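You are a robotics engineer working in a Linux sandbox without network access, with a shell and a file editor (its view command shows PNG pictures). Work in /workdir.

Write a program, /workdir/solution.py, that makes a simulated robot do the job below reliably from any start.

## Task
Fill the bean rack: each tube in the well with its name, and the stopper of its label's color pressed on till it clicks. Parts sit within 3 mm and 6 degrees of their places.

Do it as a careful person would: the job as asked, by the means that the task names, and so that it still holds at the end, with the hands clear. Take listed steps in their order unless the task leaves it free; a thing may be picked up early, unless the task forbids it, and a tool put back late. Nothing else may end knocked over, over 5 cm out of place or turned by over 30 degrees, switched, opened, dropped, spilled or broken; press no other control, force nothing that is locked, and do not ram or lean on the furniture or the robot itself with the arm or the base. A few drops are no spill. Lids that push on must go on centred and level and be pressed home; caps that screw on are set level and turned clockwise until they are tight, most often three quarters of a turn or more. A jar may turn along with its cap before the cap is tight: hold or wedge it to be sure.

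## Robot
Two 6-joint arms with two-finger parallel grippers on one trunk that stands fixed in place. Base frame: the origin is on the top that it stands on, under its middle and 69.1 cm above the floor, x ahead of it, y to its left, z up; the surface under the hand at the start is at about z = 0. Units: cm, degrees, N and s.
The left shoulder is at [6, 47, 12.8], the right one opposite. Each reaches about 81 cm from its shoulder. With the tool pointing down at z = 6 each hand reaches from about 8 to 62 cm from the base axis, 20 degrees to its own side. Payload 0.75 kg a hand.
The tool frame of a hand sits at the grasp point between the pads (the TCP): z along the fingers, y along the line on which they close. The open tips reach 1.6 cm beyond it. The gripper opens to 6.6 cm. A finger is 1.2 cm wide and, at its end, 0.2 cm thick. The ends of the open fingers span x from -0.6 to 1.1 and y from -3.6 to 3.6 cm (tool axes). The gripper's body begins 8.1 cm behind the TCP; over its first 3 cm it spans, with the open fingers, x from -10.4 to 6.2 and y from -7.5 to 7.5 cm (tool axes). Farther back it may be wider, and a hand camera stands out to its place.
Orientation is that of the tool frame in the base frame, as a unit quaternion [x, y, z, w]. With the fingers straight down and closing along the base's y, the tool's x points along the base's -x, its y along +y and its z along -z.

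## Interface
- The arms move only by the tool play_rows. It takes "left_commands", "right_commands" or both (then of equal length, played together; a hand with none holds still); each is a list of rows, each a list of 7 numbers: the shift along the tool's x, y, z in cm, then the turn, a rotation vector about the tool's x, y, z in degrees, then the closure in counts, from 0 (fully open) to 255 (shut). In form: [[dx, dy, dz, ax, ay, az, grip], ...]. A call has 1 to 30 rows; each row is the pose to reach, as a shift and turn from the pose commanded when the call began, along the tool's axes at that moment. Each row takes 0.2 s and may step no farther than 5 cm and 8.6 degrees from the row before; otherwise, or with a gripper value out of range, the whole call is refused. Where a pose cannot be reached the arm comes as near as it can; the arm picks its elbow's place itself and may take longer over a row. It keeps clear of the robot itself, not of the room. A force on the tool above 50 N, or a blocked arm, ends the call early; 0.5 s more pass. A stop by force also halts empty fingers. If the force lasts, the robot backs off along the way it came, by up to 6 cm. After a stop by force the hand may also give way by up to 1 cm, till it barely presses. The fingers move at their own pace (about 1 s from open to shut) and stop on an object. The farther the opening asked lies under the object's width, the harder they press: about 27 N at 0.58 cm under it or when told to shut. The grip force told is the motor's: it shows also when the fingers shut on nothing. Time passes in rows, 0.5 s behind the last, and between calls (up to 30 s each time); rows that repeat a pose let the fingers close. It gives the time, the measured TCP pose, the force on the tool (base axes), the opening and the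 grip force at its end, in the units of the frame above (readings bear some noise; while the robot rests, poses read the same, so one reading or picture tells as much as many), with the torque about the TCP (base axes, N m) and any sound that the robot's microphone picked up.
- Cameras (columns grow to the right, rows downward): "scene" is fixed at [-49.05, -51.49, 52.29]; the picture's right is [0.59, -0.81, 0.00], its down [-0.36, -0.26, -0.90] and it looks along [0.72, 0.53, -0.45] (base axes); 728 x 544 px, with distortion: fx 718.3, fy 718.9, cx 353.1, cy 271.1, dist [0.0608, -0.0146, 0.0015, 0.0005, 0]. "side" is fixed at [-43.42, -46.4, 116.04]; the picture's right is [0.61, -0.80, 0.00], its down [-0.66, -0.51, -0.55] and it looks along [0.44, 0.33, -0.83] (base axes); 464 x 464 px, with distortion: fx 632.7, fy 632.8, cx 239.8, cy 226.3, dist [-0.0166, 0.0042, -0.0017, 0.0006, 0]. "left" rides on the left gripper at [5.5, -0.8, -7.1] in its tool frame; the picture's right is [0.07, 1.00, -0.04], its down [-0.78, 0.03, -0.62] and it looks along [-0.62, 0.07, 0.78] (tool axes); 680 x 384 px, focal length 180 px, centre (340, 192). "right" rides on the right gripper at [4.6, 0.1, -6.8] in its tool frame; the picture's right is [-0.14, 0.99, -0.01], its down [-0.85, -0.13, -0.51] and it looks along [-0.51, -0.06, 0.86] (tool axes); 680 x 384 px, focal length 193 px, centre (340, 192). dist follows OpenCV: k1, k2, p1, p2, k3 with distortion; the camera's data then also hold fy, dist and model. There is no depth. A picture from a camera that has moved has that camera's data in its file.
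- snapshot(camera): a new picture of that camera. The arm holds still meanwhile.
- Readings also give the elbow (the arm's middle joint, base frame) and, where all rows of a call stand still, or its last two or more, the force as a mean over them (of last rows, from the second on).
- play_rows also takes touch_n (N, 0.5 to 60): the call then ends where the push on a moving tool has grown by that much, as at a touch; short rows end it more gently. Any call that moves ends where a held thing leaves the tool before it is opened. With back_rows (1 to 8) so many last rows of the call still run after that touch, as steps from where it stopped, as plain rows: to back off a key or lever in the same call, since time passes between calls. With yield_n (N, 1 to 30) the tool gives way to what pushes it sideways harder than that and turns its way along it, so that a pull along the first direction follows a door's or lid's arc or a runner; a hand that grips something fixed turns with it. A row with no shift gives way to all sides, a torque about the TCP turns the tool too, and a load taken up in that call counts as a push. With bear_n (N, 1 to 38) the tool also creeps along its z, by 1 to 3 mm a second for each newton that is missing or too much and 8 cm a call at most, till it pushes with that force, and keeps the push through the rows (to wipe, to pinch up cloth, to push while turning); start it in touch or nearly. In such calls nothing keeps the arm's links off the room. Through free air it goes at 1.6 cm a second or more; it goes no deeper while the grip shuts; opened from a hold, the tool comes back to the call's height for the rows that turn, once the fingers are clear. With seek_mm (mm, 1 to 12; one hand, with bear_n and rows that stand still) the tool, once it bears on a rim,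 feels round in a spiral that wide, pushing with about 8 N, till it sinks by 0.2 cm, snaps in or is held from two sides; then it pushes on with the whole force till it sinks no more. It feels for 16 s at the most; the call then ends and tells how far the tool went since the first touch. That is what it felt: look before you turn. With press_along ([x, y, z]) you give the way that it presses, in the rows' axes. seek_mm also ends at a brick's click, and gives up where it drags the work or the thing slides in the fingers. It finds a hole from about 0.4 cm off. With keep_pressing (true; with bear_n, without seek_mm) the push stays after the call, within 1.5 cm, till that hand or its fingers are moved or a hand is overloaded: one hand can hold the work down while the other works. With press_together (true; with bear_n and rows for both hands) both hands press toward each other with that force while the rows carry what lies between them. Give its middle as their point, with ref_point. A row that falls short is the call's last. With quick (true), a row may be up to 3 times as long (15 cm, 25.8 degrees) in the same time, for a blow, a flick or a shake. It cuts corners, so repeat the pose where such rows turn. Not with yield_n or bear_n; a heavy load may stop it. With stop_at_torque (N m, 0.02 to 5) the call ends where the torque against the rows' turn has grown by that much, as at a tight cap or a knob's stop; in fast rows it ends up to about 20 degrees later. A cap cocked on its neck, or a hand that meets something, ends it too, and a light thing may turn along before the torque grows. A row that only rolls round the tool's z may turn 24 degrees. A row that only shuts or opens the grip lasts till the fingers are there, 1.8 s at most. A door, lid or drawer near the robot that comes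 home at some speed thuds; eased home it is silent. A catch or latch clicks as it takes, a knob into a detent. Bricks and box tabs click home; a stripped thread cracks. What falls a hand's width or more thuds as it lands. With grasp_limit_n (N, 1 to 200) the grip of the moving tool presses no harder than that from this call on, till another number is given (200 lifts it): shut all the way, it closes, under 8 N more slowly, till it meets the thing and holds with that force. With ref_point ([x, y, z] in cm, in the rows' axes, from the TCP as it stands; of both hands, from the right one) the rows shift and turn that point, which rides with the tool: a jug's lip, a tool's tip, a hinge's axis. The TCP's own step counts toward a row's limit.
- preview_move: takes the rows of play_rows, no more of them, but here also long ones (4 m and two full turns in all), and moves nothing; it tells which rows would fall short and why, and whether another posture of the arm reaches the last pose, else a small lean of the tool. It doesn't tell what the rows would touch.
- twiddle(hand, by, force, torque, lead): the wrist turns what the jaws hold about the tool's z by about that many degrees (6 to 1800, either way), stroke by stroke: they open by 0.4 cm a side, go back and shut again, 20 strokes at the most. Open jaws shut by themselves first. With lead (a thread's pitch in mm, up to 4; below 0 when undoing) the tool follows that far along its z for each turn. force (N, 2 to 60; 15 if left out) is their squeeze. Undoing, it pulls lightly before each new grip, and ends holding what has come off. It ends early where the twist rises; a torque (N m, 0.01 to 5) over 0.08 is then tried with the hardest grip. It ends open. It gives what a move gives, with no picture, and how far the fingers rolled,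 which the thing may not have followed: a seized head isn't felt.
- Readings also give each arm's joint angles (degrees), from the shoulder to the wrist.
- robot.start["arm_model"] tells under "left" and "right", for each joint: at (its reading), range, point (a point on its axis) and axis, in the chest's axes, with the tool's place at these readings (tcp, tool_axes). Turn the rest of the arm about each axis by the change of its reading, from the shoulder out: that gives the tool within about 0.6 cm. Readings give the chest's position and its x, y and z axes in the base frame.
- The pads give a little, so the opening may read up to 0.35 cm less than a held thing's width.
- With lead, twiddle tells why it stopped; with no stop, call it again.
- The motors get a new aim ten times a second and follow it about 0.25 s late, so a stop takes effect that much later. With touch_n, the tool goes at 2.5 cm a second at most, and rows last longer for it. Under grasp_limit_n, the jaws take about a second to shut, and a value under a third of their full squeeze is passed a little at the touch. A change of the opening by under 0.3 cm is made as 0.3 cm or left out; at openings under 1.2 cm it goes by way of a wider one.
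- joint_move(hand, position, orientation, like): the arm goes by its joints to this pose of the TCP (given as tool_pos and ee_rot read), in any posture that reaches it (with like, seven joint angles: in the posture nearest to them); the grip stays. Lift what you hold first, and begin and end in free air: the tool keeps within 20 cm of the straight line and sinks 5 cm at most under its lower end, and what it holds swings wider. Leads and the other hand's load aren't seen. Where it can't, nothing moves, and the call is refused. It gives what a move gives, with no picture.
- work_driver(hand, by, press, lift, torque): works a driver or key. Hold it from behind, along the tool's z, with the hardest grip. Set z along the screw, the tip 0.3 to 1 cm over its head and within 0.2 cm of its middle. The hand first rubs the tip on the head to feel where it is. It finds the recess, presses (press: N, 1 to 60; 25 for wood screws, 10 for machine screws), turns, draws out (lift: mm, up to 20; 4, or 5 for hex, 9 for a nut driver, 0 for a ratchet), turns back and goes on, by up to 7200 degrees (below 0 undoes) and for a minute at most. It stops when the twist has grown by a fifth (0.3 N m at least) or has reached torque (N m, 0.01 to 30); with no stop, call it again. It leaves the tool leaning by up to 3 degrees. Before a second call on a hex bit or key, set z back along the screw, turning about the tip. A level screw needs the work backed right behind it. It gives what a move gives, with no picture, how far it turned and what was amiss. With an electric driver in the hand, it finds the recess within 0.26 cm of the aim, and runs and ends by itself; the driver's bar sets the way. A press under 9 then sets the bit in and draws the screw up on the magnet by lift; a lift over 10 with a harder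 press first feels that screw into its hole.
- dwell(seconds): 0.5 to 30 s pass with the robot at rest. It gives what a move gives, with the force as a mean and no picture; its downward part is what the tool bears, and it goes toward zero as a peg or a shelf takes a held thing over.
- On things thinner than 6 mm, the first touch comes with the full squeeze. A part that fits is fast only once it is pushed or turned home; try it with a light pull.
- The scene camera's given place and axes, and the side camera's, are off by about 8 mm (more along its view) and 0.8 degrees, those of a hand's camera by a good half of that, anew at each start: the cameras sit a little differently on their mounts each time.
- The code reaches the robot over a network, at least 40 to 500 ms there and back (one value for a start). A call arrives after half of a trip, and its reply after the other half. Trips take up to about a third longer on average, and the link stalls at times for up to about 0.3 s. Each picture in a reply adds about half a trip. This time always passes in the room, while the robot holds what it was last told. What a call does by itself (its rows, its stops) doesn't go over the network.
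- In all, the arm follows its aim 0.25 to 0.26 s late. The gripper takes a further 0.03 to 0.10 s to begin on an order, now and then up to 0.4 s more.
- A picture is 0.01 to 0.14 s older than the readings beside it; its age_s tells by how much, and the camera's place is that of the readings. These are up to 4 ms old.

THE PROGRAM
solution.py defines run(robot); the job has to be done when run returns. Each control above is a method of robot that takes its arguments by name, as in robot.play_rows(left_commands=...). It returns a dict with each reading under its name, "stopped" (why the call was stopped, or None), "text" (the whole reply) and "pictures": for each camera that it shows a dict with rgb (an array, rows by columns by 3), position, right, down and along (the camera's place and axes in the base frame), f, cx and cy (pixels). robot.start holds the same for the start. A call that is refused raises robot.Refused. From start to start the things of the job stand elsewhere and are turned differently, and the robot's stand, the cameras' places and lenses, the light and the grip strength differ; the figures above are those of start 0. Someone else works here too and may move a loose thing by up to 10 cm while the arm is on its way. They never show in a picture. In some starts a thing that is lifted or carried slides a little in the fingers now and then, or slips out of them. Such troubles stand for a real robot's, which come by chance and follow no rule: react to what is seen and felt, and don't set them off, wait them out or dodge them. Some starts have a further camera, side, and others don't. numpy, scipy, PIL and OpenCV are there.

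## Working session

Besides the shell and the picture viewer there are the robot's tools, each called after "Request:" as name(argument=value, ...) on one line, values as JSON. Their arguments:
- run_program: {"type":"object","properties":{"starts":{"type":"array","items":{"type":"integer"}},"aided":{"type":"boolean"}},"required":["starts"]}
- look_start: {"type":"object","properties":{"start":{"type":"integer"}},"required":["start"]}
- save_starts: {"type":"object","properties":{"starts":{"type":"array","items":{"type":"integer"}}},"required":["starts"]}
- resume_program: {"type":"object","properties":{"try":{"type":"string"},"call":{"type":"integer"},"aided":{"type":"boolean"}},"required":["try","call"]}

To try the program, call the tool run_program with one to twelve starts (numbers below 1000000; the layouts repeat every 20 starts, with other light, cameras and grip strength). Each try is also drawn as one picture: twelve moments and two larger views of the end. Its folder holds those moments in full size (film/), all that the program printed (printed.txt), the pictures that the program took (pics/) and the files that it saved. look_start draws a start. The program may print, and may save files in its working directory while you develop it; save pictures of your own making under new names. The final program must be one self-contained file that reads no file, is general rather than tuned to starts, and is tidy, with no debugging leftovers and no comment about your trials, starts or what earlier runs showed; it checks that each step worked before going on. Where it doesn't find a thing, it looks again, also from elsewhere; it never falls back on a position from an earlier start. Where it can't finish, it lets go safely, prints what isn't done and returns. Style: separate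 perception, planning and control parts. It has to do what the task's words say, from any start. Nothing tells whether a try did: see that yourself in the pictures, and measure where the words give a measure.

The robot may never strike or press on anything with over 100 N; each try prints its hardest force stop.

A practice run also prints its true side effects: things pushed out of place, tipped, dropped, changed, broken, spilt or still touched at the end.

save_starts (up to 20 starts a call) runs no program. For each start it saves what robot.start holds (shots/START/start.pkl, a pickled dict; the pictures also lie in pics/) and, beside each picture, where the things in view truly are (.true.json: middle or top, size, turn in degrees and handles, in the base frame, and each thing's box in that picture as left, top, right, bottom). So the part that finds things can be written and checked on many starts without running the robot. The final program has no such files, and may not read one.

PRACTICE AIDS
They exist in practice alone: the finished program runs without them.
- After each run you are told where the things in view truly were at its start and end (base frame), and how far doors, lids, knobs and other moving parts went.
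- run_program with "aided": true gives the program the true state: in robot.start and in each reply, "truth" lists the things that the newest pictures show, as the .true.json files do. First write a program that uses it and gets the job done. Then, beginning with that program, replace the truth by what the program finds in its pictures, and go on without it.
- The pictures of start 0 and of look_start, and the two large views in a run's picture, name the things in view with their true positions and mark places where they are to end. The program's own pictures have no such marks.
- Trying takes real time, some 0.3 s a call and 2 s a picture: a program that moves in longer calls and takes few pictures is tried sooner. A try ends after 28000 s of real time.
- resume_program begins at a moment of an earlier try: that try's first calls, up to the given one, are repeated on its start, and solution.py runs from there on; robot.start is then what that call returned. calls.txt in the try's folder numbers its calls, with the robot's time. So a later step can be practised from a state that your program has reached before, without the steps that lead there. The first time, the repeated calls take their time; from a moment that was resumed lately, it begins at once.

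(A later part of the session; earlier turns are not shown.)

Request:
run_program(starts=[18,22,23,24,26,27,30,31,34,35,36,37], aided=true)

```text
start 18: the program ran to its end; ended at 771 s after 460 calls; force stops 0; side effects: none; picture: runs/012_start18/film.png
truly, at the start (base frame, cm): java bean tube middle [15.5, -17.0, 4.2], turned 50.0 degrees; decaf bean tube middle [51.1, -25.2, 4.2], turned 156.0 degrees; peru bean tube middle [29.2, 14.0, 4.2], turned -36.0 degrees; kenya bean tube middle [14.0, -6.9, 4.2], turned 67.0 degrees; blue stopper middle [38.6, 20.2, 1.1], turned -156.0 degrees; yellow stopper middle [22.2, -2.8, 1.1], turned -9.0 degrees; green stopper middle [26.1, -31.0, 1.1], turned 133.0 degrees; red stopper middle [48.5, 7.9, 1.1], turned -36.0 degrees; steel pitcher middle [27.2, 27.2, 6.6], turned -177.0 degrees; bean rack middle [32.3, -7.9, 1.5], turned -93.0 degrees; scrap tray middle [34.6, 45.0, 0.9], turned -31.0 degrees; red seal middle [23.9, 48.7, 0.8], turned 58.0 degrees
truly, at the end (base frame, cm): java bean tube middle [34.3, 1.4, 4.8], turned 37.0 degrees; decaf bean tube middle [34.0, -4.9, 4.8], turned -68.0 degrees; peru bean tube middle [33.5, -11.0, 4.8], turned -23.0 degrees; kenya bean tube middle [33.3, -17.4, 4.8], turned 80.0 degrees; blue stopper middle [34.3, 1.4, 9.5], turned 156.0 degrees; yellow stopper middle [34.0, -4.9, 9.5], turned 19.0 degrees; green stopper middle [33.5, -11.0, 9.5], turned -138.0 degrees; red stopper middle [33.3, -17.4, 9.5], turned -72.0 degrees; steel pitcher middle [27.2, 27.2, 6.6], turned -177.0 degrees; red seal middle [23.9, 48.7, 0.8], turned 58.0 degrees; scrap tray middle [34.6, 45.0, 0.9], turned -31.0 degrees; cracked seal middle [34.2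, 57.4, 0.8], turned 139.0 degrees; drip nozzle middle [28.4, -73.2, 6.6], turned 138.0 degrees; valve block middle [28.4, -73.2, 4.9], turned -42.0 degrees
Setback: the yellow tube slipped out of the fingers.
Setback: the yellow stopper slipped out of the fingers.
The bean rack is filled.

start 22: the program ran to its end; ended at 896 s after 552 calls; force stops 0; side effects: none; picture: runs/012_start22/film.png
truly, at the start (base frame, cm): kenya bean tube middle [50.2, -9.2, 3.5], turned 13.0 degrees; java bean tube middle [36.4, -0.6, 3.5], turned -106.0 degrees; decaf bean tube middle [23.2, 31.3, 3.5], turned -158.0 degrees; peru bean tube middle [8.4, -2.4, 3.5], turned -87.0 degrees; red stopper middle [31.5, -32.2, 0.5], turned -53.0 degrees; blue stopper middle [15.4, 16.5, 0.5], turned 136.0 degrees; yellow stopper middle [21.4, -22.8, 0.5], turned -144.0 degrees; green stopper middle [13.1, -8.4, 0.5], turned 89.0 degrees; bean rack middle [26.6, -1.3, 0.9], turned -90.0 degrees; white pail middle [44.8, 21.7, 7.2], turned -82.0 degrees; coffee tin middle [60.3, 3.6, 4.4], turned -41.0 degrees; dish soap middle [57.3, -22.1, 10.7], turned 172.0 degrees; scrap tray middle [32.0, 42.8, 0.6], turned -63.0 degrees
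truly, at the end (base frame, cm): kenya bean tube middle [42.9, -14.7, 1.2], turned 60.0 degrees; java bean tube middle [28.1, 1.8, 4.1], turned -142.0 degrees; decaf bean tube middle [28.2, -4.4, 4.1], turned 133.0 degrees; peru bean tube middle [28.2, -10.6, 4.1], turned -161.0 degrees; red stopper middle [31.5, -32.2, 0.5], turned -53.0 degrees; blue stopper middle [28.1, 1.8, 8.6], turned 119.0 degrees; yellow stopper middle [28.2, -4.4, 8.6], turned -44.0 degrees; green stopper middle [28.2, -10.6, 8.6], turned 97.0 degrees; scrap tray middle [32.0, 42.8, 0.6], turned -63.0 degrees; red seal middle [20.0, 51.5, 0.4], turned 77.0 degrees; white pail middle [44.8, 21.7, 7.2], turned -82.0 degrees; cracked seal middle [35.8, 58.0, 0.4], turned 56.0 degrees; drip nozzle middle [25.5, -67.5, 2.9], turned 123.0 degrees; tap leaflet middle [47.6, 64.4, 12.5], turned -84.0 degrees; valve block middle [25.5, -67.5, 1.2], turned -57.0 degrees; dish soap middle [57.3, -22.1, 10.7], turned 172.0 degrees
Setback: the red tube slipped out of the fingers.
Setback: the yellow stopper slipped out of the fingers.
Setback: the blue stopper is not where it was.
Setback: nothing that is left to do can be seen and reached.
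Setback: nothing that is left to do can be seen and reached.
Setback: nothing that is left to do can be seen and reached.
Setback: nothing that is left to do can be seen and reached.
Setback: nothing that is left to do can be seen and reached.
Not done: red tube, red stopper

start 23: the program ran to its end; ended at 843 s after 519 calls; force stops 0; side effects: tube decaf was dropped, not set down; picture: runs/012_start23/film.png
truly, at the start (base frame, cm): java bean tube middle [32.0, -6.6, 4.1], turned -140.0 degrees; peru bean tube middle [6.7, -16.8, 4.1], turned 44.0 degrees; kenya bean tube middle [37.1, -24.3, 4.1], turned -166.0 degrees; decaf bean tube middle [18.4, 17.2, 4.1], turned 0.0 degrees; blue stopper middle [49.9, 17.0, 1.0], turned -56.0 degrees; green stopper middle [29.1, 17.0, 1.0], turned -117.0 degrees; red stopper middle [41.3, -7.2, 1.0], turned 120.0 degrees; yellow stopper middle [37.2, -16.7, 1.0], turned -25.0 degrees; dish soap middle [39.1, 6.6, 11.1], turned 146.0 degrees; bean rack middle [22.6, -4.3, 1.4], turned -96.0 degrees; coffee tin middle [58.7, 3.0, 4.9], turned 20.0 degrees; scrap tray middle [27.8, 37.7, 1.0], turned -51.0 degrees; cracked seal middle [33.2, 45.7, 0.8], turned 66.0 degrees; red seal middle [25.9, 49.6, 0.8], turned 137.0 degrees
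truly, at the end (base frame, cm): java bean tube middle [24.8, 4.4, 4.7], turned -93.0 degrees; peru bean tube middle [24.3, -1.7, 4.7], turned 54.0 degrees; kenya bean tube middle [23.6, -7.5, 4.7], turned -137.0 degrees; decaf bean tube middle [9.4, -11.9, 1.6], turned 85.0 degrees; blue stopper middle [24.8, 4.4, 9.4], turned 179.0 degrees; green stopper middle [24.3, -1.7, 9.4], turned 92.0 degrees; red stopper middle [23.6, -7.5, 9.4], turned -163.0 degrees; yellow stopper middle [37.2, -16.7, 1.0], turned -25.0 degrees; scrap tray middle [27.8, 37.7, 1.0], turned -51.0 degrees; cracked seal middle [33.2, 45.7, 0.8], turned 66.0 degrees; red seal middle [25.9, 49.6, 0.8], turned 137.0 degrees; tap leaflet middle [54.9, 60.8, 13.7], turned -115.0 degrees; dish soap middle [39.2, 6.6, 11.1], turned 146.0 degrees
Setback: the yellow tube slipped out of the fingers.
Setback: the blue stopper slipped out of the fingers.
Setback: nothing that is left to do can be seen and reached.
Setback: nothing that is left to do can be seen and reached.
Setback: nothing that is left to do can be seen and reached.
Setback: nothing that is left to do can be seen and reached.
Setback: nothing that is left to do can be seen and reached.
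Setback: nothing that is left to do can be seen and reached.
Not done: yellow tube, yellow stopper

start 24: the program ran to its end; ended at 1149 s after 642 calls; force stops 2, the hardest at 55 N; side effects: none; picture: runs/012_start24/film.png
truly, at the start (base frame, cm): decaf bean tube middle [33.1, -19.6, 3.7], turned 17.0 degrees; java bean tube middle [20.8, 34.9, 3.7], turned 63.0 degrees; peru bean tube middle [40.0, 9.8, 3.7], turned -108.0 degrees; kenya bean tube middle [17.2, 20.3, 3.7], turned 74.0 degrees; yellow stopper middle [37.8, -14.5, 0.4], turned 112.0 degrees; blue stopper middle [17.5, -5.7, 0.4], turned 83.0 degrees; green stopper middle [16.6, 13.1, 0.4], turned 129.0 degrees; red stopper middle [28.4, 23.6, 0.4], turned 15.0 degrees; bean rack middle [30.2, 4.4, 0.8], turned -85.0 degrees; coffee tin middle [56.7, 4.5, 4.2], turned 140.0 degrees; scrap tray middle [32.0, 44.4, 0.2], turned -43.0 degrees
truly, at the end (base frame, cm): decaf bean tube middle [30.6, 13.1, 4.3], turned -6.0 degrees; java bean tube middle [31.2, 7.3, 4.3], turned -3.0 degrees; peru bean tube middle [31.8, 1.6, 4.3], turned 160.0 degrees; kenya bean tube middle [32.4, -4.1, 4.3], turned 78.0 degrees; yellow stopper middle [30.6, 13.1, 9.2], turned 104.0 degrees; blue stopper middle [31.2, 7.3, 9.2], turned 73.0 degrees; green stopper middle [31.8, 1.6, 9.2], turned 46.0 degrees; red stopper middle [32.4, -4.1, 9.2], turned 21.0 degrees; scrap tray middle [32.0, 44.4, 0.2], turned -43.0 degrees; red seal middle [26.6, 54.3, 0.1], turned 58.0 degrees; cracked seal middle [33.1, 61.4, 0.1], turned 148.0 degrees; drip nozzle middle [21.0, -65.1, -2.1], turned 54.0 degrees; tap leaflet middle [51.8, 66.3, 13.1], turned -101.0 degrees; valve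 block middle [21.0, -65.1, -3.9], turned -126.0 degrees
Setback: the yellow tube slipped out of the fingers.
Setback: the green stopper slipped out of the fingers.
Setback: the green stopper does not go into the green tube.
Setback: the green stopper did not click.
Setback: the green stopper did not click.
The bean rack is filled.

start 26: the program ran to its end; ended at 714 s after 381 calls; force stops 0; side effects: none; picture: runs/012_start26/film.png
truly, at the start (base frame, cm): peru bean tube middle [43.5, -1.0, 3.8], turned -33.0 degrees; decaf bean tube middle [25.4, 25.0, 3.8], turned 175.0 degrees; java bean tube middle [28.5, -16.0, 3.8], turned 60.0 degrees; kenya bean tube middle [0.8, 29.2, 3.8], turned 107.0 degrees; green stopper middle [16.1, 6.3, 0.4], turned -153.0 degrees; yellow stopper middle [18.1, -10.7, 0.4], turned 59.0 degrees; blue stopper middle [44.8, -11.3, 0.4], turned -149.0 degrees; red stopper middle [46.0, 24.9, 0.4], turned -110.0 degrees; bean rack middle [30.5, 8.7, 0.9], turned -88.0 degrees; coffee tin middle [54.8, 35.9, 4.2], turned -2.0 degrees; drip nozzle middle [36.0, -59.4, 4.4], turned 108.0 degrees; scrap tray middle [28.1, 50.1, 0.4], turned -136.0 degrees; valve block middle [36.0, -59.4, 2.7], turned -72.0 degrees
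truly, at the end (base frame, cm): peru bean tube middle [31.6, 17.2, 4.5], turned -60.0 degrees; decaf bean tube middle [31.7, 11.5, 4.5], turned 139.0 degrees; java bean tube middle [31.8, 5.9, 4.5], turned 68.0 degrees; kenya bean tube middle [32.1, 0.2, 4.5], turned 137.0 degrees; green stopper middle [31.6, 17.2, 9.6], turned -171.0 degrees; yellow stopper middle [31.7, 11.5, 9.6], turned 54.0 degrees; blue stopper middle [31.8, 5.9, 9.6], turned -113.0 degrees; red stopper middle [32.1, 0.2, 9.6], turned -96.0 degrees; scrap tray middle [28.1, 50.1, 0.4], turned -136.0 degrees; drip nozzle middle [36.0, -59.4, 4.4], turned 108.0 degrees; valve block middle [36.0, -59.4, 2.7], turned -72.0 degrees; red seal middle [26.1, 61.3, 0.1], turned 113.0 degrees; cracked seal middle [35.7, 60.6, 0.1], turned 115.0 degrees; slotted board middle [17.5, -66.6, 2.0], turned -85.0 degrees; coffee tin middle [54.8, 35.9, 4.2], turned -2.0 degrees; white drip cone middle [40.9, -66.5, 2.3], turned 59.0 degrees
Setback: the red stopper slipped out of the fingers.
The bean rack is filled.

start 27: the program ran to its end; ended at 733 s after 452 calls; force stops 0; side effects: none; picture: runs/012_start27/film.png
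truly, at the start (base frame, cm): peru bean tube middle [34.1, 23.7, 3.7], turned 80.0 degrees; decaf bean tube middle [41.1, 4.8, 3.7], turned 36.0 degrees; kenya bean tube middle [45.7, -18.1, 3.7], turned -156.0 degrees; java bean tube middle [15.5, -30.5, 3.7], turned 82.0 degrees; green stopper middle [19.9, -19.0, 0.4], turned -76.0 degrees; yellow stopper middle [34.3, 11.6, 0.4], turned 130.0 degrees; red stopper middle [43.9, -5.8, 0.4], turned 129.0 degrees; blue stopper middle [18.9, 4.6, 0.4], turned 64.0 degrees; bean rack middle [30.9, -9.0, 0.8], turned -94.0 degrees; white pail middle [40.6, -44.3, 7.0], turned 68.0 degrees; dish soap middle [63.8, -2.3, 10.4], turned 22.0 degrees; scrap tray middle [39.4, 33.2, 0.2], turned -108.0 degrees; red seal middle [35.1, 46.1, 0.0], turned 64.0 degrees
truly, at the end (base frame, cm): peru bean tube middle [33.1, 0.3, 4.3], turned 103.0 degrees; decaf bean tube middle [32.6, -6.1, 4.3], turned -38.0 degrees; kenya bean tube middle [32.3, -12.3, 4.3], turned -108.0 degrees; java bean tube middle [31.8, -18.6, 4.3], turned 74.0 degrees; green stopper middle [33.1, 0.3, 9.3], turned -74.0 degrees; yellow stopper middle [32.6, -6.1, 9.3], turned 114.0 degrees; red stopper middle [32.3, -12.3, 9.3], turned -146.0 degrees; blue stopper middle [31.8, -18.6, 9.3], turned 6.0 degrees; white pail middle [40.6, -44.3, 7.0], turned 68.0 degrees; red seal middle [35.1, 46.1, 0.0], turned 64.0 degrees; scrap tray middle [39.4, 33.2, 0.2], turned -108.0 degrees; cracked seal middle [42.0, 50.4, 0.0], turned 124.0 degrees; tap leaflet middle [61.0, 53.8, 12.3], turned -91.0 degrees
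Setback: the green tube slipped out of the fingers.
Setback: the green stopper slipped out of the fingers.
The bean rack is filled.

start 30: the program ran to its end; ended at 798 s after 449 calls; force stops 0; side effects: none; picture: runs/012_start30/film.png
truly, at the start (base frame, cm): java bean tube middle [36.8, -19.2, 3.8], turned 127.0 degrees; kenya bean tube middle [19.6, -37.9, 3.8], turned 7.0 degrees; peru bean tube middle [46.3, 14.5, 3.8], turned 83.0 degrees; decaf bean tube middle [21.4, 2.7, 3.8], turned -71.0 degrees; blue stopper middle [24.7, 14.4, 0.6], turned -130.0 degrees; red stopper middle [44.6, -21.4, 0.6], turned -107.0 degrees; green stopper middle [25.9, 30.4, 0.6], turned -153.0 degrees; yellow stopper middle [21.0, -17.7, 0.6], turned 165.0 degrees; bean rack middle [35.9, -0.7, 1.0], turned -96.0 degrees; coffee tin middle [27.7, -27.9, 4.4], turned 25.0 degrees; white pail middle [62.4, 2.7, 7.2], turned -177.0 degrees; dish soap middle [52.5, 27.4, 10.7], turned -159.0 degrees; scrap tray middle [44.8, 45.9, 0.5], turned -77.0 degrees
truly, at the end (base frame, cm): java bean tube middle [38.3, 8.1, 4.4], turned -96.0 degrees; kenya bean tube middle [37.6, 2.2, 4.4], turned -59.0 degrees; peru bean tube middle [36.9, -3.8, 4.4], turned 32.0 degrees; decaf bean tube middle [18.8, -0.8, 1.2], turned -80.0 degrees; blue stopper middle [38.3, 8.1, 9.2], turned 178.0 degrees; red stopper middle [37.6, 2.2, 9.2], turned -68.0 degrees; green stopper middle [36.9, -3.8, 9.2], turned 127.0 degrees; yellow stopper middle [21.0, -17.7, 0.6], turned 165.0 degrees; coffee tin middle [27.7, -27.9, 4.4], turned 25.0 degrees; scrap tray middle [44.8, 45.9, 0.5], turned -77.0 degrees; drip nozzle middle [23.8, -65.1, 2.5], turned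 131.0 degrees; red seal middle [34.9, 60.4, 0.3], turned 81.0 degrees; dish soap middle [52.5, 27.4, 10.7], turned -159.0 degrees; valve block middle [23.8, -65.1, 0.8], turned -49.0 degrees
Setback: the yellow tube slipped out of the fingers.
Setback: the blue stopper slipped out of the fingers.
Setback: nothing that is left to do can be seen and reached.
Setback: nothing that is left to do can be seen and reached.
Setback: nothing that is left to do can be seen and reached.
Setback: nothing that is left to do can be seen and reached.
Setback: nothing that is left to do can be seen and reached.
Setback: nothing that is left to do can be seen and reached.
Not done: yellow tube, yellow stopper

start 31: the program ran to its end; ended at 684 s after 441 calls; force stops 0; side effects: none; picture: runs/012_start31/film.png
truly, at the start (base frame, cm): decaf bean tube middle [40.4, -5.3, 4.3], turned -135.0 degrees; java bean tube middle [29.4, -15.1, 4.3], turned -7.0 degrees; peru bean tube middle [35.8, 31.5, 4.3], turned -171.0 degrees; kenya bean tube middle [41.8, 12.4, 4.3], turned 42.0 degrees; yellow stopper middle [39.1, -29.3, 1.0], turned 102.0 degrees; blue stopper middle [43.0, 27.1, 1.0], turned -130.0 degrees; green stopper middle [15.8, 8.6, 1.0], turned 93.0 degrees; red stopper middle [21.5, -6.3, 1.0], turned -30.0 degrees; bean rack middle [31.9, 9.7, 1.4], turned -86.0 degrees; coffee tin middle [51.8, -30.3, 4.8], turned -140.0 degrees; white pail middle [60.1, 38.5, 7.6], turned 31.0 degrees; scrap tray middle [36.0, 51.4, 0.8], turned -77.0 degrees
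truly, at the end (base frame, cm): decaf bean tube middle [51.6, 1.8, 1.4], turned -86.0 degrees; java bean tube middle [33.1, 12.7, 4.9], turned 25.0 degrees; peru bean tube middle [33.4, 7.0, 4.9], turned 131.0 degrees; kenya bean tube middle [33.9, 1.1, 4.9], turned 11.0 degrees; yellow stopper middle [39.1, -29.3, 1.0], turned 102.0 degrees; blue stopper middle [33.1, 12.7, 9.9], turned -154.0 degrees; green stopper middle [33.4, 7.0, 9.9], turned 83.0 degrees; red stopper middle [33.9, 1.1, 9.9], turned 28.0 degrees; drip nozzle middle [26.9, -57.2, 4.3], turned 50.0 degrees; valve block middle [26.9, -57.2, 2.7], turned -130.0 degrees; scrap tray middle [36.0, 51.4, 0.8], turned -77.0 degrees; red seal middle [25.1, 63.6, 0.7], turned 107.0 degrees; coffee tin middle [51.8, -30.3, 4.8], turned -140.0 degrees; cracked seal middle [32.4, 64.9, 0.7], turned 94.0 degrees; narrow board middle [18.8, -67.9, 2.1], turned -94.0 degrees; white drip cone middle [30.5, -71.4, 2.5], turned 96.0 degrees
Setback: the yellow tube slipped out of the fingers.
Setback: the red stopper slipped out of the fingers.
Setback: nothing that is left to do can be seen and reached.
Setback: nothing that is left to do can be seen and reached.
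Setback: nothing that is left to do can be seen and reached.
Setback: nothing that is left to do can be seen and reached.
Setback: nothing that is left to do can be seen and reached.
Setback: nothing that is left to do can be seen and reached.
Not done: yellow tube, yellow stopper

start 34: the program ran to its end; ended at 674 s after 430 calls; force stops 0; side effects: tube kenya was dropped, not set down; picture: runs/012_start34/film.png
truly, at the start (base frame, cm): decaf bean tube middle [38.5, 8.5, 3.6], turned 104.0 degrees; kenya bean tube middle [40.4, 27.6, 3.6], turned -130.0 degrees; java bean tube middle [21.0, 28.9, 3.6], turned -34.0 degrees; peru bean tube middle [37.6, -34.2, 3.6], turned 176.0 degrees; yellow stopper middle [14.7, 8.7, 0.4], turned -137.0 degrees; red stopper middle [32.2, 17.2, 0.4], turned -76.0 degrees; blue stopper middle [12.3, -4.5, 0.4], turned 147.0 degrees; green stopper middle [39.6, -7.9, 0.4], turned -80.0 degrees; bean rack middle [29.1, -2.0, 0.8], turned -90.0 degrees; scrap tray middle [27.3, 41.2, 0.3], turned -155.0 degrees; cracked seal middle [39.3, 47.7, 0.1], turned 38.0 degrees; red seal middle [32.0, 50.6, 0.1], turned 109.0 degrees; white pail middle [52.2, -22.5, 7.0], turned -9.0 degrees; tap leaflet middle [57.4, 60.7, 12.0], turned -86.0 degrees
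truly, at the end (base frame, cm): decaf bean tube middle [30.6, 6.9, 4.2], turned 65.0 degrees; kenya bean tube middle [35.9, 12.9, 1.0], turned 99.0 degrees; java bean tube middle [30.5, -5.0, 4.2], turned -48.0 degrees; peru bean tube middle [30.5, -11.0, 4.2], turned -45.0 degrees; yellow stopper middle [30.6, 6.9, 9.1], turned -118.0 degrees; red stopper middle [31.8, 17.4, 0.4], turned -98.0 degrees; blue stopper middle [30.5, -5.0, 9.1], turned -115.0 degrees; green stopper middle [42.1, -15.1, 0.4], turned 166.0 degrees; scrap tray middle [27.3, 41.2, 0.3], turned -155.0 degrees; red seal middle [32.0, 50.6, 0.1], turned 109.0 degrees; cracked seal middle [39.3, 47.7, 0.1], turned 38.0 degrees; white pail middle [52.2, -22.5, 7.0], turned -9.0 degrees; drip nozzle middle [20.7, -67.6, -0.2], turned 89.0 degrees; tap leaflet middle [57.4, 60.7, 12.0], turned -86.0 degrees; valve block middle [20.7, -67.6, -1.9], turned -91.0 degrees
Setback: the red tube slipped out of the fingers.
Setback: the green stopper slipped out of the fingers.
Setback: nothing that is left to do can be seen and reached.
Setback: nothing that is left to do can be seen and reached.
Setback: nothing that is left to do can be seen and reached.
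Setback: nothing that is left to do can be seen and reached.
Setback: nothing that is left to do can be seen and reached.
Setback: nothing that is left to do can be seen and reached.
Not done: red tube, red stopper, green stopper

start 35: the program ran to its end; ended at 1003 s after 478 calls; force stops 0; side effects: none; picture: runs/012_start35/film.png
truly, at the start (base frame, cm): kenya bean tube middle [13.9, -13.5, 3.7], turned 60.0 degrees; java bean tube middle [38.3, 11.6, 3.7], turned 16.0 degrees; peru bean tube middle [13.4, 1.4, 3.7], turned 124.0 degrees; decaf bean tube middle [30.5, 16.7, 3.7], turned 179.0 degrees; red stopper middle [37.8, -12.8, 0.6], turned -61.0 degrees; blue stopper middle [33.3, 2.6, 0.6], turned 168.0 degrees; green stopper middle [19.0, 18.8, 0.6], turned -121.0 degrees; yellow stopper middle [37.8, -37.4, 0.6], turned 33.0 degrees; coffee tin middle [23.6, -33.6, 4.5], turned 123.0 degrees; bean rack middle [25.2, -11.5, 1.0], turned -89.0 degrees; steel pitcher middle [53.4, 26.8, 6.2], turned 75.0 degrees; scrap tray middle [31.0, 37.3, 0.5], turned -59.0 degrees; coffee tin middle [46.2, -48.3, 4.5], turned 134.0 degrees; cracked seal middle [26.2, 47.1, 0.3], turned 53.0 degrees
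truly, at the end (base frame, cm): kenya bean tube middle [26.4, -2.9, 4.3], turned 79.0 degrees; java bean tube middle [26.5, -8.7, 4.3], turned -6.0 degrees; peru bean tube middle [26.6, -14.3, 4.3], turned 175.0 degrees; decaf bean tube middle [26.7, -19.9, 4.3], turned -122.0 degrees; red stopper middle [26.4, -2.9, 9.0], turned 32.0 degrees; blue stopper middle [26.5, -8.7, 9.0], turned -144.0 degrees; green stopper middle [26.6, -14.3, 9.0], turned 81.0 degrees; yellow stopper middle [26.7, -19.9, 9.0], turned 69.0 degrees; coffee tin middle [23.6, -33.6, 4.5], turned 123.0 degrees; cracked seal middle [26.2, 47.1, 0.3], turned 53.0 degrees; scrap tray middle [31.0, 37.3, 0.5], turned -59.0 degrees; red seal middle [17.8, 48.7, 0.3], turned 142.0 degrees; coffee tin middle [46.2, -48.3, 4.5], turned 134.0 degrees; tap leaflet middle [52.7, 61.6, 13.4], turned -91.0 degrees; steel pitcher middle [53.4, 26.8, 6.2], turned 75.0 degrees; ball lever middle [30.2, 72.8, 4.1], turned -107.0 degrees
Setback: the yellow tube slipped out of the fingers.
Setback: the yellow tube is not where it was.
Setback: the green stopper slipped out of the fingers.
Setback: nothing that is left to do can be seen and reached.
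The bean rack is filled.

start 36: the program ran to its end; ended at 697 s after 461 calls; force stops 0; side effects: none; picture: runs/012_start36/film.png
truly, at the start (base frame, cm): decaf bean tube middle [15.4, 8.4, 4.0], turned 6.0 degrees; java bean tube middle [42.0, -17.4, 4.0], turned 117.0 degrees; peru bean tube middle [37.0, 16.6, 4.0], turned 146.0 degrees; kenya bean tube middle [47.5, -7.1, 4.0], turned -45.0 degrees; yellow stopper middle [48.2, -25.5, 0.7], turned 6.0 degrees; blue stopper middle [39.9, -1.1, 0.7], turned -165.0 degrees; green stopper middle [16.5, -4.9, 0.7], turned 79.0 degrees; red stopper middle [22.4, -30.6, 0.7], turned 103.0 degrees; bean rack middle [30.9, -6.4, 1.1], turned -85.0 degrees; dish soap middle [55.6, 25.3, 10.7], turned 130.0 degrees; scrap tray middle [32.5, 36.3, 0.5], turned -142.0 degrees; cracked seal middle [39.0, 44.4, 0.4], turned 49.0 degrees; red seal middle [29.1, 45.3, 0.4], turned 114.0 degrees
truly, at the end (base frame, cm): decaf bean tube middle [31.5, 2.6, 4.7], turned -7.0 degrees; java bean tube middle [32.1, -3.2, 4.7], turned -175.0 degrees; peru bean tube middle [32.5, -9.3, 4.7], turned 110.0 degrees; kenya bean tube middle [33.2, -15.1, 4.7], turned -39.0 degrees; yellow stopper middle [31.5, 2.6, 9.7], turned 72.0 degrees; blue stopper middle [32.1, -3.2, 9.7], turned 126.0 degrees; green stopper middle [32.5, -9.3, 9.7], turned -146.0 degrees; red stopper middle [33.2, -15.1, 9.7], turned 153.0 degrees; red seal middle [29.1, 45.3, 0.4], turned 114.0 degrees; scrap tray middle [32.5, 36.3, 0.5], turned -142.0 degrees; cracked seal middle [39.0, 44.4, 0.4], turned 49.0 degrees; dish soap middle [55.6, 25.3, 10.7], turned 130.0 degrees; tap leaflet middle [54.5, 61.0, 12.2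], turned -82.0 degrees; drip nozzle middle [24.1, -72.6, 1.4], turned 87.0 degrees; ball lever middle [35.2, 74.9, 3.8], turned -90.0 degrees; valve block middle [24.1, -72.6, -0.4], turned -93.0 degrees
Setback: the blue tube slipped out of the fingers.
Setback: the green stopper slipped out of the fingers.
Setback: the green stopper is not where it was.
The bean rack is filled.

start 37: the program ran to its end; ended at 796 s after 470 calls; force stops 0; side effects: none; picture: runs/012_start37/film.png
truly, at the start (base frame, cm): peru bean tube middle [17.4, -13.7, 3.9], turned -75.0 degrees; decaf bean tube middle [37.9, -33.2, 3.9], turned -101.0 degrees; java bean tube middle [27.3, 24.5, 3.9], turned 92.0 degrees; kenya bean tube middle [49.8, 21.6, 3.9], turned 85.0 degrees; green stopper middle [19.5, -0.3, 0.9], turned -8.0 degrees; yellow stopper middle [43.2, 15.0, 0.9], turned -33.0 degrees; blue stopper middle [42.8, -27.2, 0.9], turned -118.0 degrees; red stopper middle [51.9, 2.9, 0.9], turned 57.0 degrees; bean rack middle [32.6, -2.6, 1.3], turned -87.0 degrees; scrap tray middle [40.8, 36.5, 0.9], turned -58.0 degrees; white pail middle [60.7, -17.7, 7.6], turned -72.0 degrees; coffee tin middle [34.1, -49.0, 4.8], turned 117.0 degrees
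truly, at the end (base frame, cm): peru bean tube middle [33.6, 6.6, 4.5], turned -102.0 degrees; decaf bean tube middle [33.9, 0.6, 4.5], turned -5.0 degrees; java bean tube middle [34.2, -5.6, 4.5], turned 61.0 degrees; kenya bean tube middle [34.6, -11.9, 4.5], turned 50.0 degrees; green stopper middle [33.6, 6.6, 9.0], turned 1.0 degrees; yellow stopper middle [33.9, 0.6, 9.0], turned -171.0 degrees; blue stopper middle [34.2, -5.6, 9.0], turned -61.0 degrees; red stopper middle [34.6, -11.9, 9.0], turned 36.0 degrees; coffee tin middle [34.1, -49.0, 4.8], turned 117.0 degrees; red seal middle [28.0, 53.7, 0.7], turned 108.0 degrees; scrap tray middle [40.8, 36.5, 0.9], turned -58.0 degrees; cracked seal middle [43.2, 54.2, 0.7], turned 136.0 degrees; drip nozzle middle [19.8, -71.3, 1.8], turned 86.0 degrees; valve block middle [19.8, -71.3, 0.0], turned -94.0 degrees
Setback: the green tube slipped out of the fingers.
Setback: the yellow stopper slipped out of the fingers.
The bean rack is filled.
```

```bash
cd /workdir && ls && wc -l src/*.py && ls runs | tail -15 && cat exp/drop.py && cat exp/dev.py && cat mk.sh mkdev.sh
```

```text
__pycache__
exp
lib0.py
mk.sh
mkdev.sh
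pics
runs
shots
solution.py
src
start0
tmp
   147 src/a_kin.py
   418 src/b_see.py
   538 src/c2_find.py
   275 src/c_world.py
   248 src/d_plan.py
   168 src/e_arm.py
   359 src/f_job.py
  2153 total
011_start29
011_start33
011_start8
012_start18
012_start22
012_start23
012_start24
012_start26
012_start27
012_start30
012_start31
012_start34
012_start35
012_start36
012_start37
_insert=Job.insert
def _drop_insert(s,arm,axes):
    n=s.__dict__.setdefault('_n',collections.Counter()); p=arm.part; n[p.kind]+=1
    rng=s.__dict__.setdefault('_rng',np.random.default_rng(int(abs(s.link.robot.start['left_tool_pos'][0])*1000+s.link.robot.start['pictures']['scene']['f']*10)))
    when=s.__dict__.setdefault('_when',{'tube':rng.integers(1,5),'stopper':rng.integers(1,5)})
    if n[p.kind]==when[p.kind]:
        depth=RACK_HEIGHT-WELL_FLOOR if p.kind=='tube' else PLUG_DEPTH
        over=s.holding_at(p,s.sight.seat(p)[0],axes).raised(depth+2)
        legs=s.planner.route(arm.hand,arm.pose,s.planner.climb(arm.hand,over,over.pos[2]+3)[-1],s.planner.outline(arm.opening,p))
        k=int(rng.uniform(0.15,0.85)*sum(map(len,legs)))+1; cut=[]
        for l in legs:
            if k>0: cut.append(l[:k])
            k-=len(l)
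        arm.follow(cut,stride=2.5); debug('DROP',p,arm.pose.apply(p.hold.pos))
        side=rng.normal(size=3)*[1.5,1.5,0]; arm.opening_asked=FULL_OPENING
        leg=s.planner.line(arm.hand,arm.pose,arm.pose.shifted(side+UP)); arm.follow([leg],stride=2.5)
        arm.open_to(0.0); s.check_hold(arm)
    return _insert(s,arm,axes)
Job.insert=_drop_insert
import time, traceback
np.set_printoptions(precision=2,suppress=True,linewidth=170)
_D=[]
def debug(*a): _D.append(' '.join(map(str,a)))
_print=print
def print(*a): debug('>>',*a); _print(*a)
def _tname(p): return 'bean rack' if p.kind=='rack' else p.colour+' stopper' if p.kind=='stopper' else dict(zip(COLOURS,NAMES))[p.colour].lower()+' bean tube'
def _report(s,arm,wanted,missed):
    T={t['name']:t for n,k,r in s.link.robot.log[-2:] for t in r.get('truth') or []}; o=[]
    for p in wanted+[arm.part]*bool(arm.part):
        t=T.get(_tname(p)); f=[m for m in s.sight.tracker.found if m.view.name in HANDS]
        o+=[p.kind,'%d/%d'%s.world.support(f,p)]+([s.world.point(p,[0,0,p.height/2])-t['centre']]+(['tilt %.0f|%s'%(s.world.tilt(p),t.get('tilt'))] if p.kind!='rack' else []) if t else [])
    debug('   look',len(s.link.robot.log)-1,*o,'gone' if missed else '',*missed)
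Job.report=_report
_run=run
def run(robot):
    _ROB[0]=robot=Rec(robot); t=time.time()
    try: _run(robot)
    except Exception: debug(traceback.format_exc()); raise
    finally: robot.save(); debug('real',round(time.time()-t),'cpu',round(time.process_time())); open('debug.txt','w').write('\n'.join(_D)+'\n')
_take=Perception.take_in
def _take_in(s,shots):
    n=len(_D); ok=_take(s,shots); w=s.world; T=_ROB[0] and {t['name']:t for _,k,r in _ROB[0].log[-34:] for t in r.get('truth') or []}
    if T and w.rack.known and 'bean rack' in T:
        off=w.point(w.rack,[0,0,RACK_HEIGHT/2])-T['bean rack']['centre']; odd=[]
        for p in w.parts[1:]:
            t=T.get(_tname(p))
            if p.hold: continue
            e=t and p.known and (w.point(p,[0,0,p.height/2])-t['centre']-off).round(2).tolist()
            if not e or norm(e)>.5 or t['tilt']>5 or w.tilt(p)>5: odd.append(str(p)); debug('   odd',p,'err',e,'tilt',round(w.tilt(p)),t and (t['centre'],t['tilt']))
        _D[n:]=[l for l in _D[n:] if 'find' not in l or any(o in l for o in odd)]
    return ok
Perception.take_in=_take_in
_ROB=[None]
#!/bin/bash
# usage: mk.sh files...
cd /workdir; python - "$@" <<'P'
import sys
out=[]
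for f in sys.argv[1:]:
    out.append(''.join(l for l in open(f) if not l.rstrip().endswith('# DEV')).strip('\n'))
open('solution.py','w').write('\n\n\n'.join(out)+'\n')
P
python -m py_compile solution.py && wc -l solution.py
#!/bin/bash
cd /workdir; ./mk.sh src/a_kin.py src/b_see.py src/c_world.py src/c2_find.py src/d_plan.py src/e_arm.py src/f_job.py exp/rec.py exp/dev.py "$@"
```

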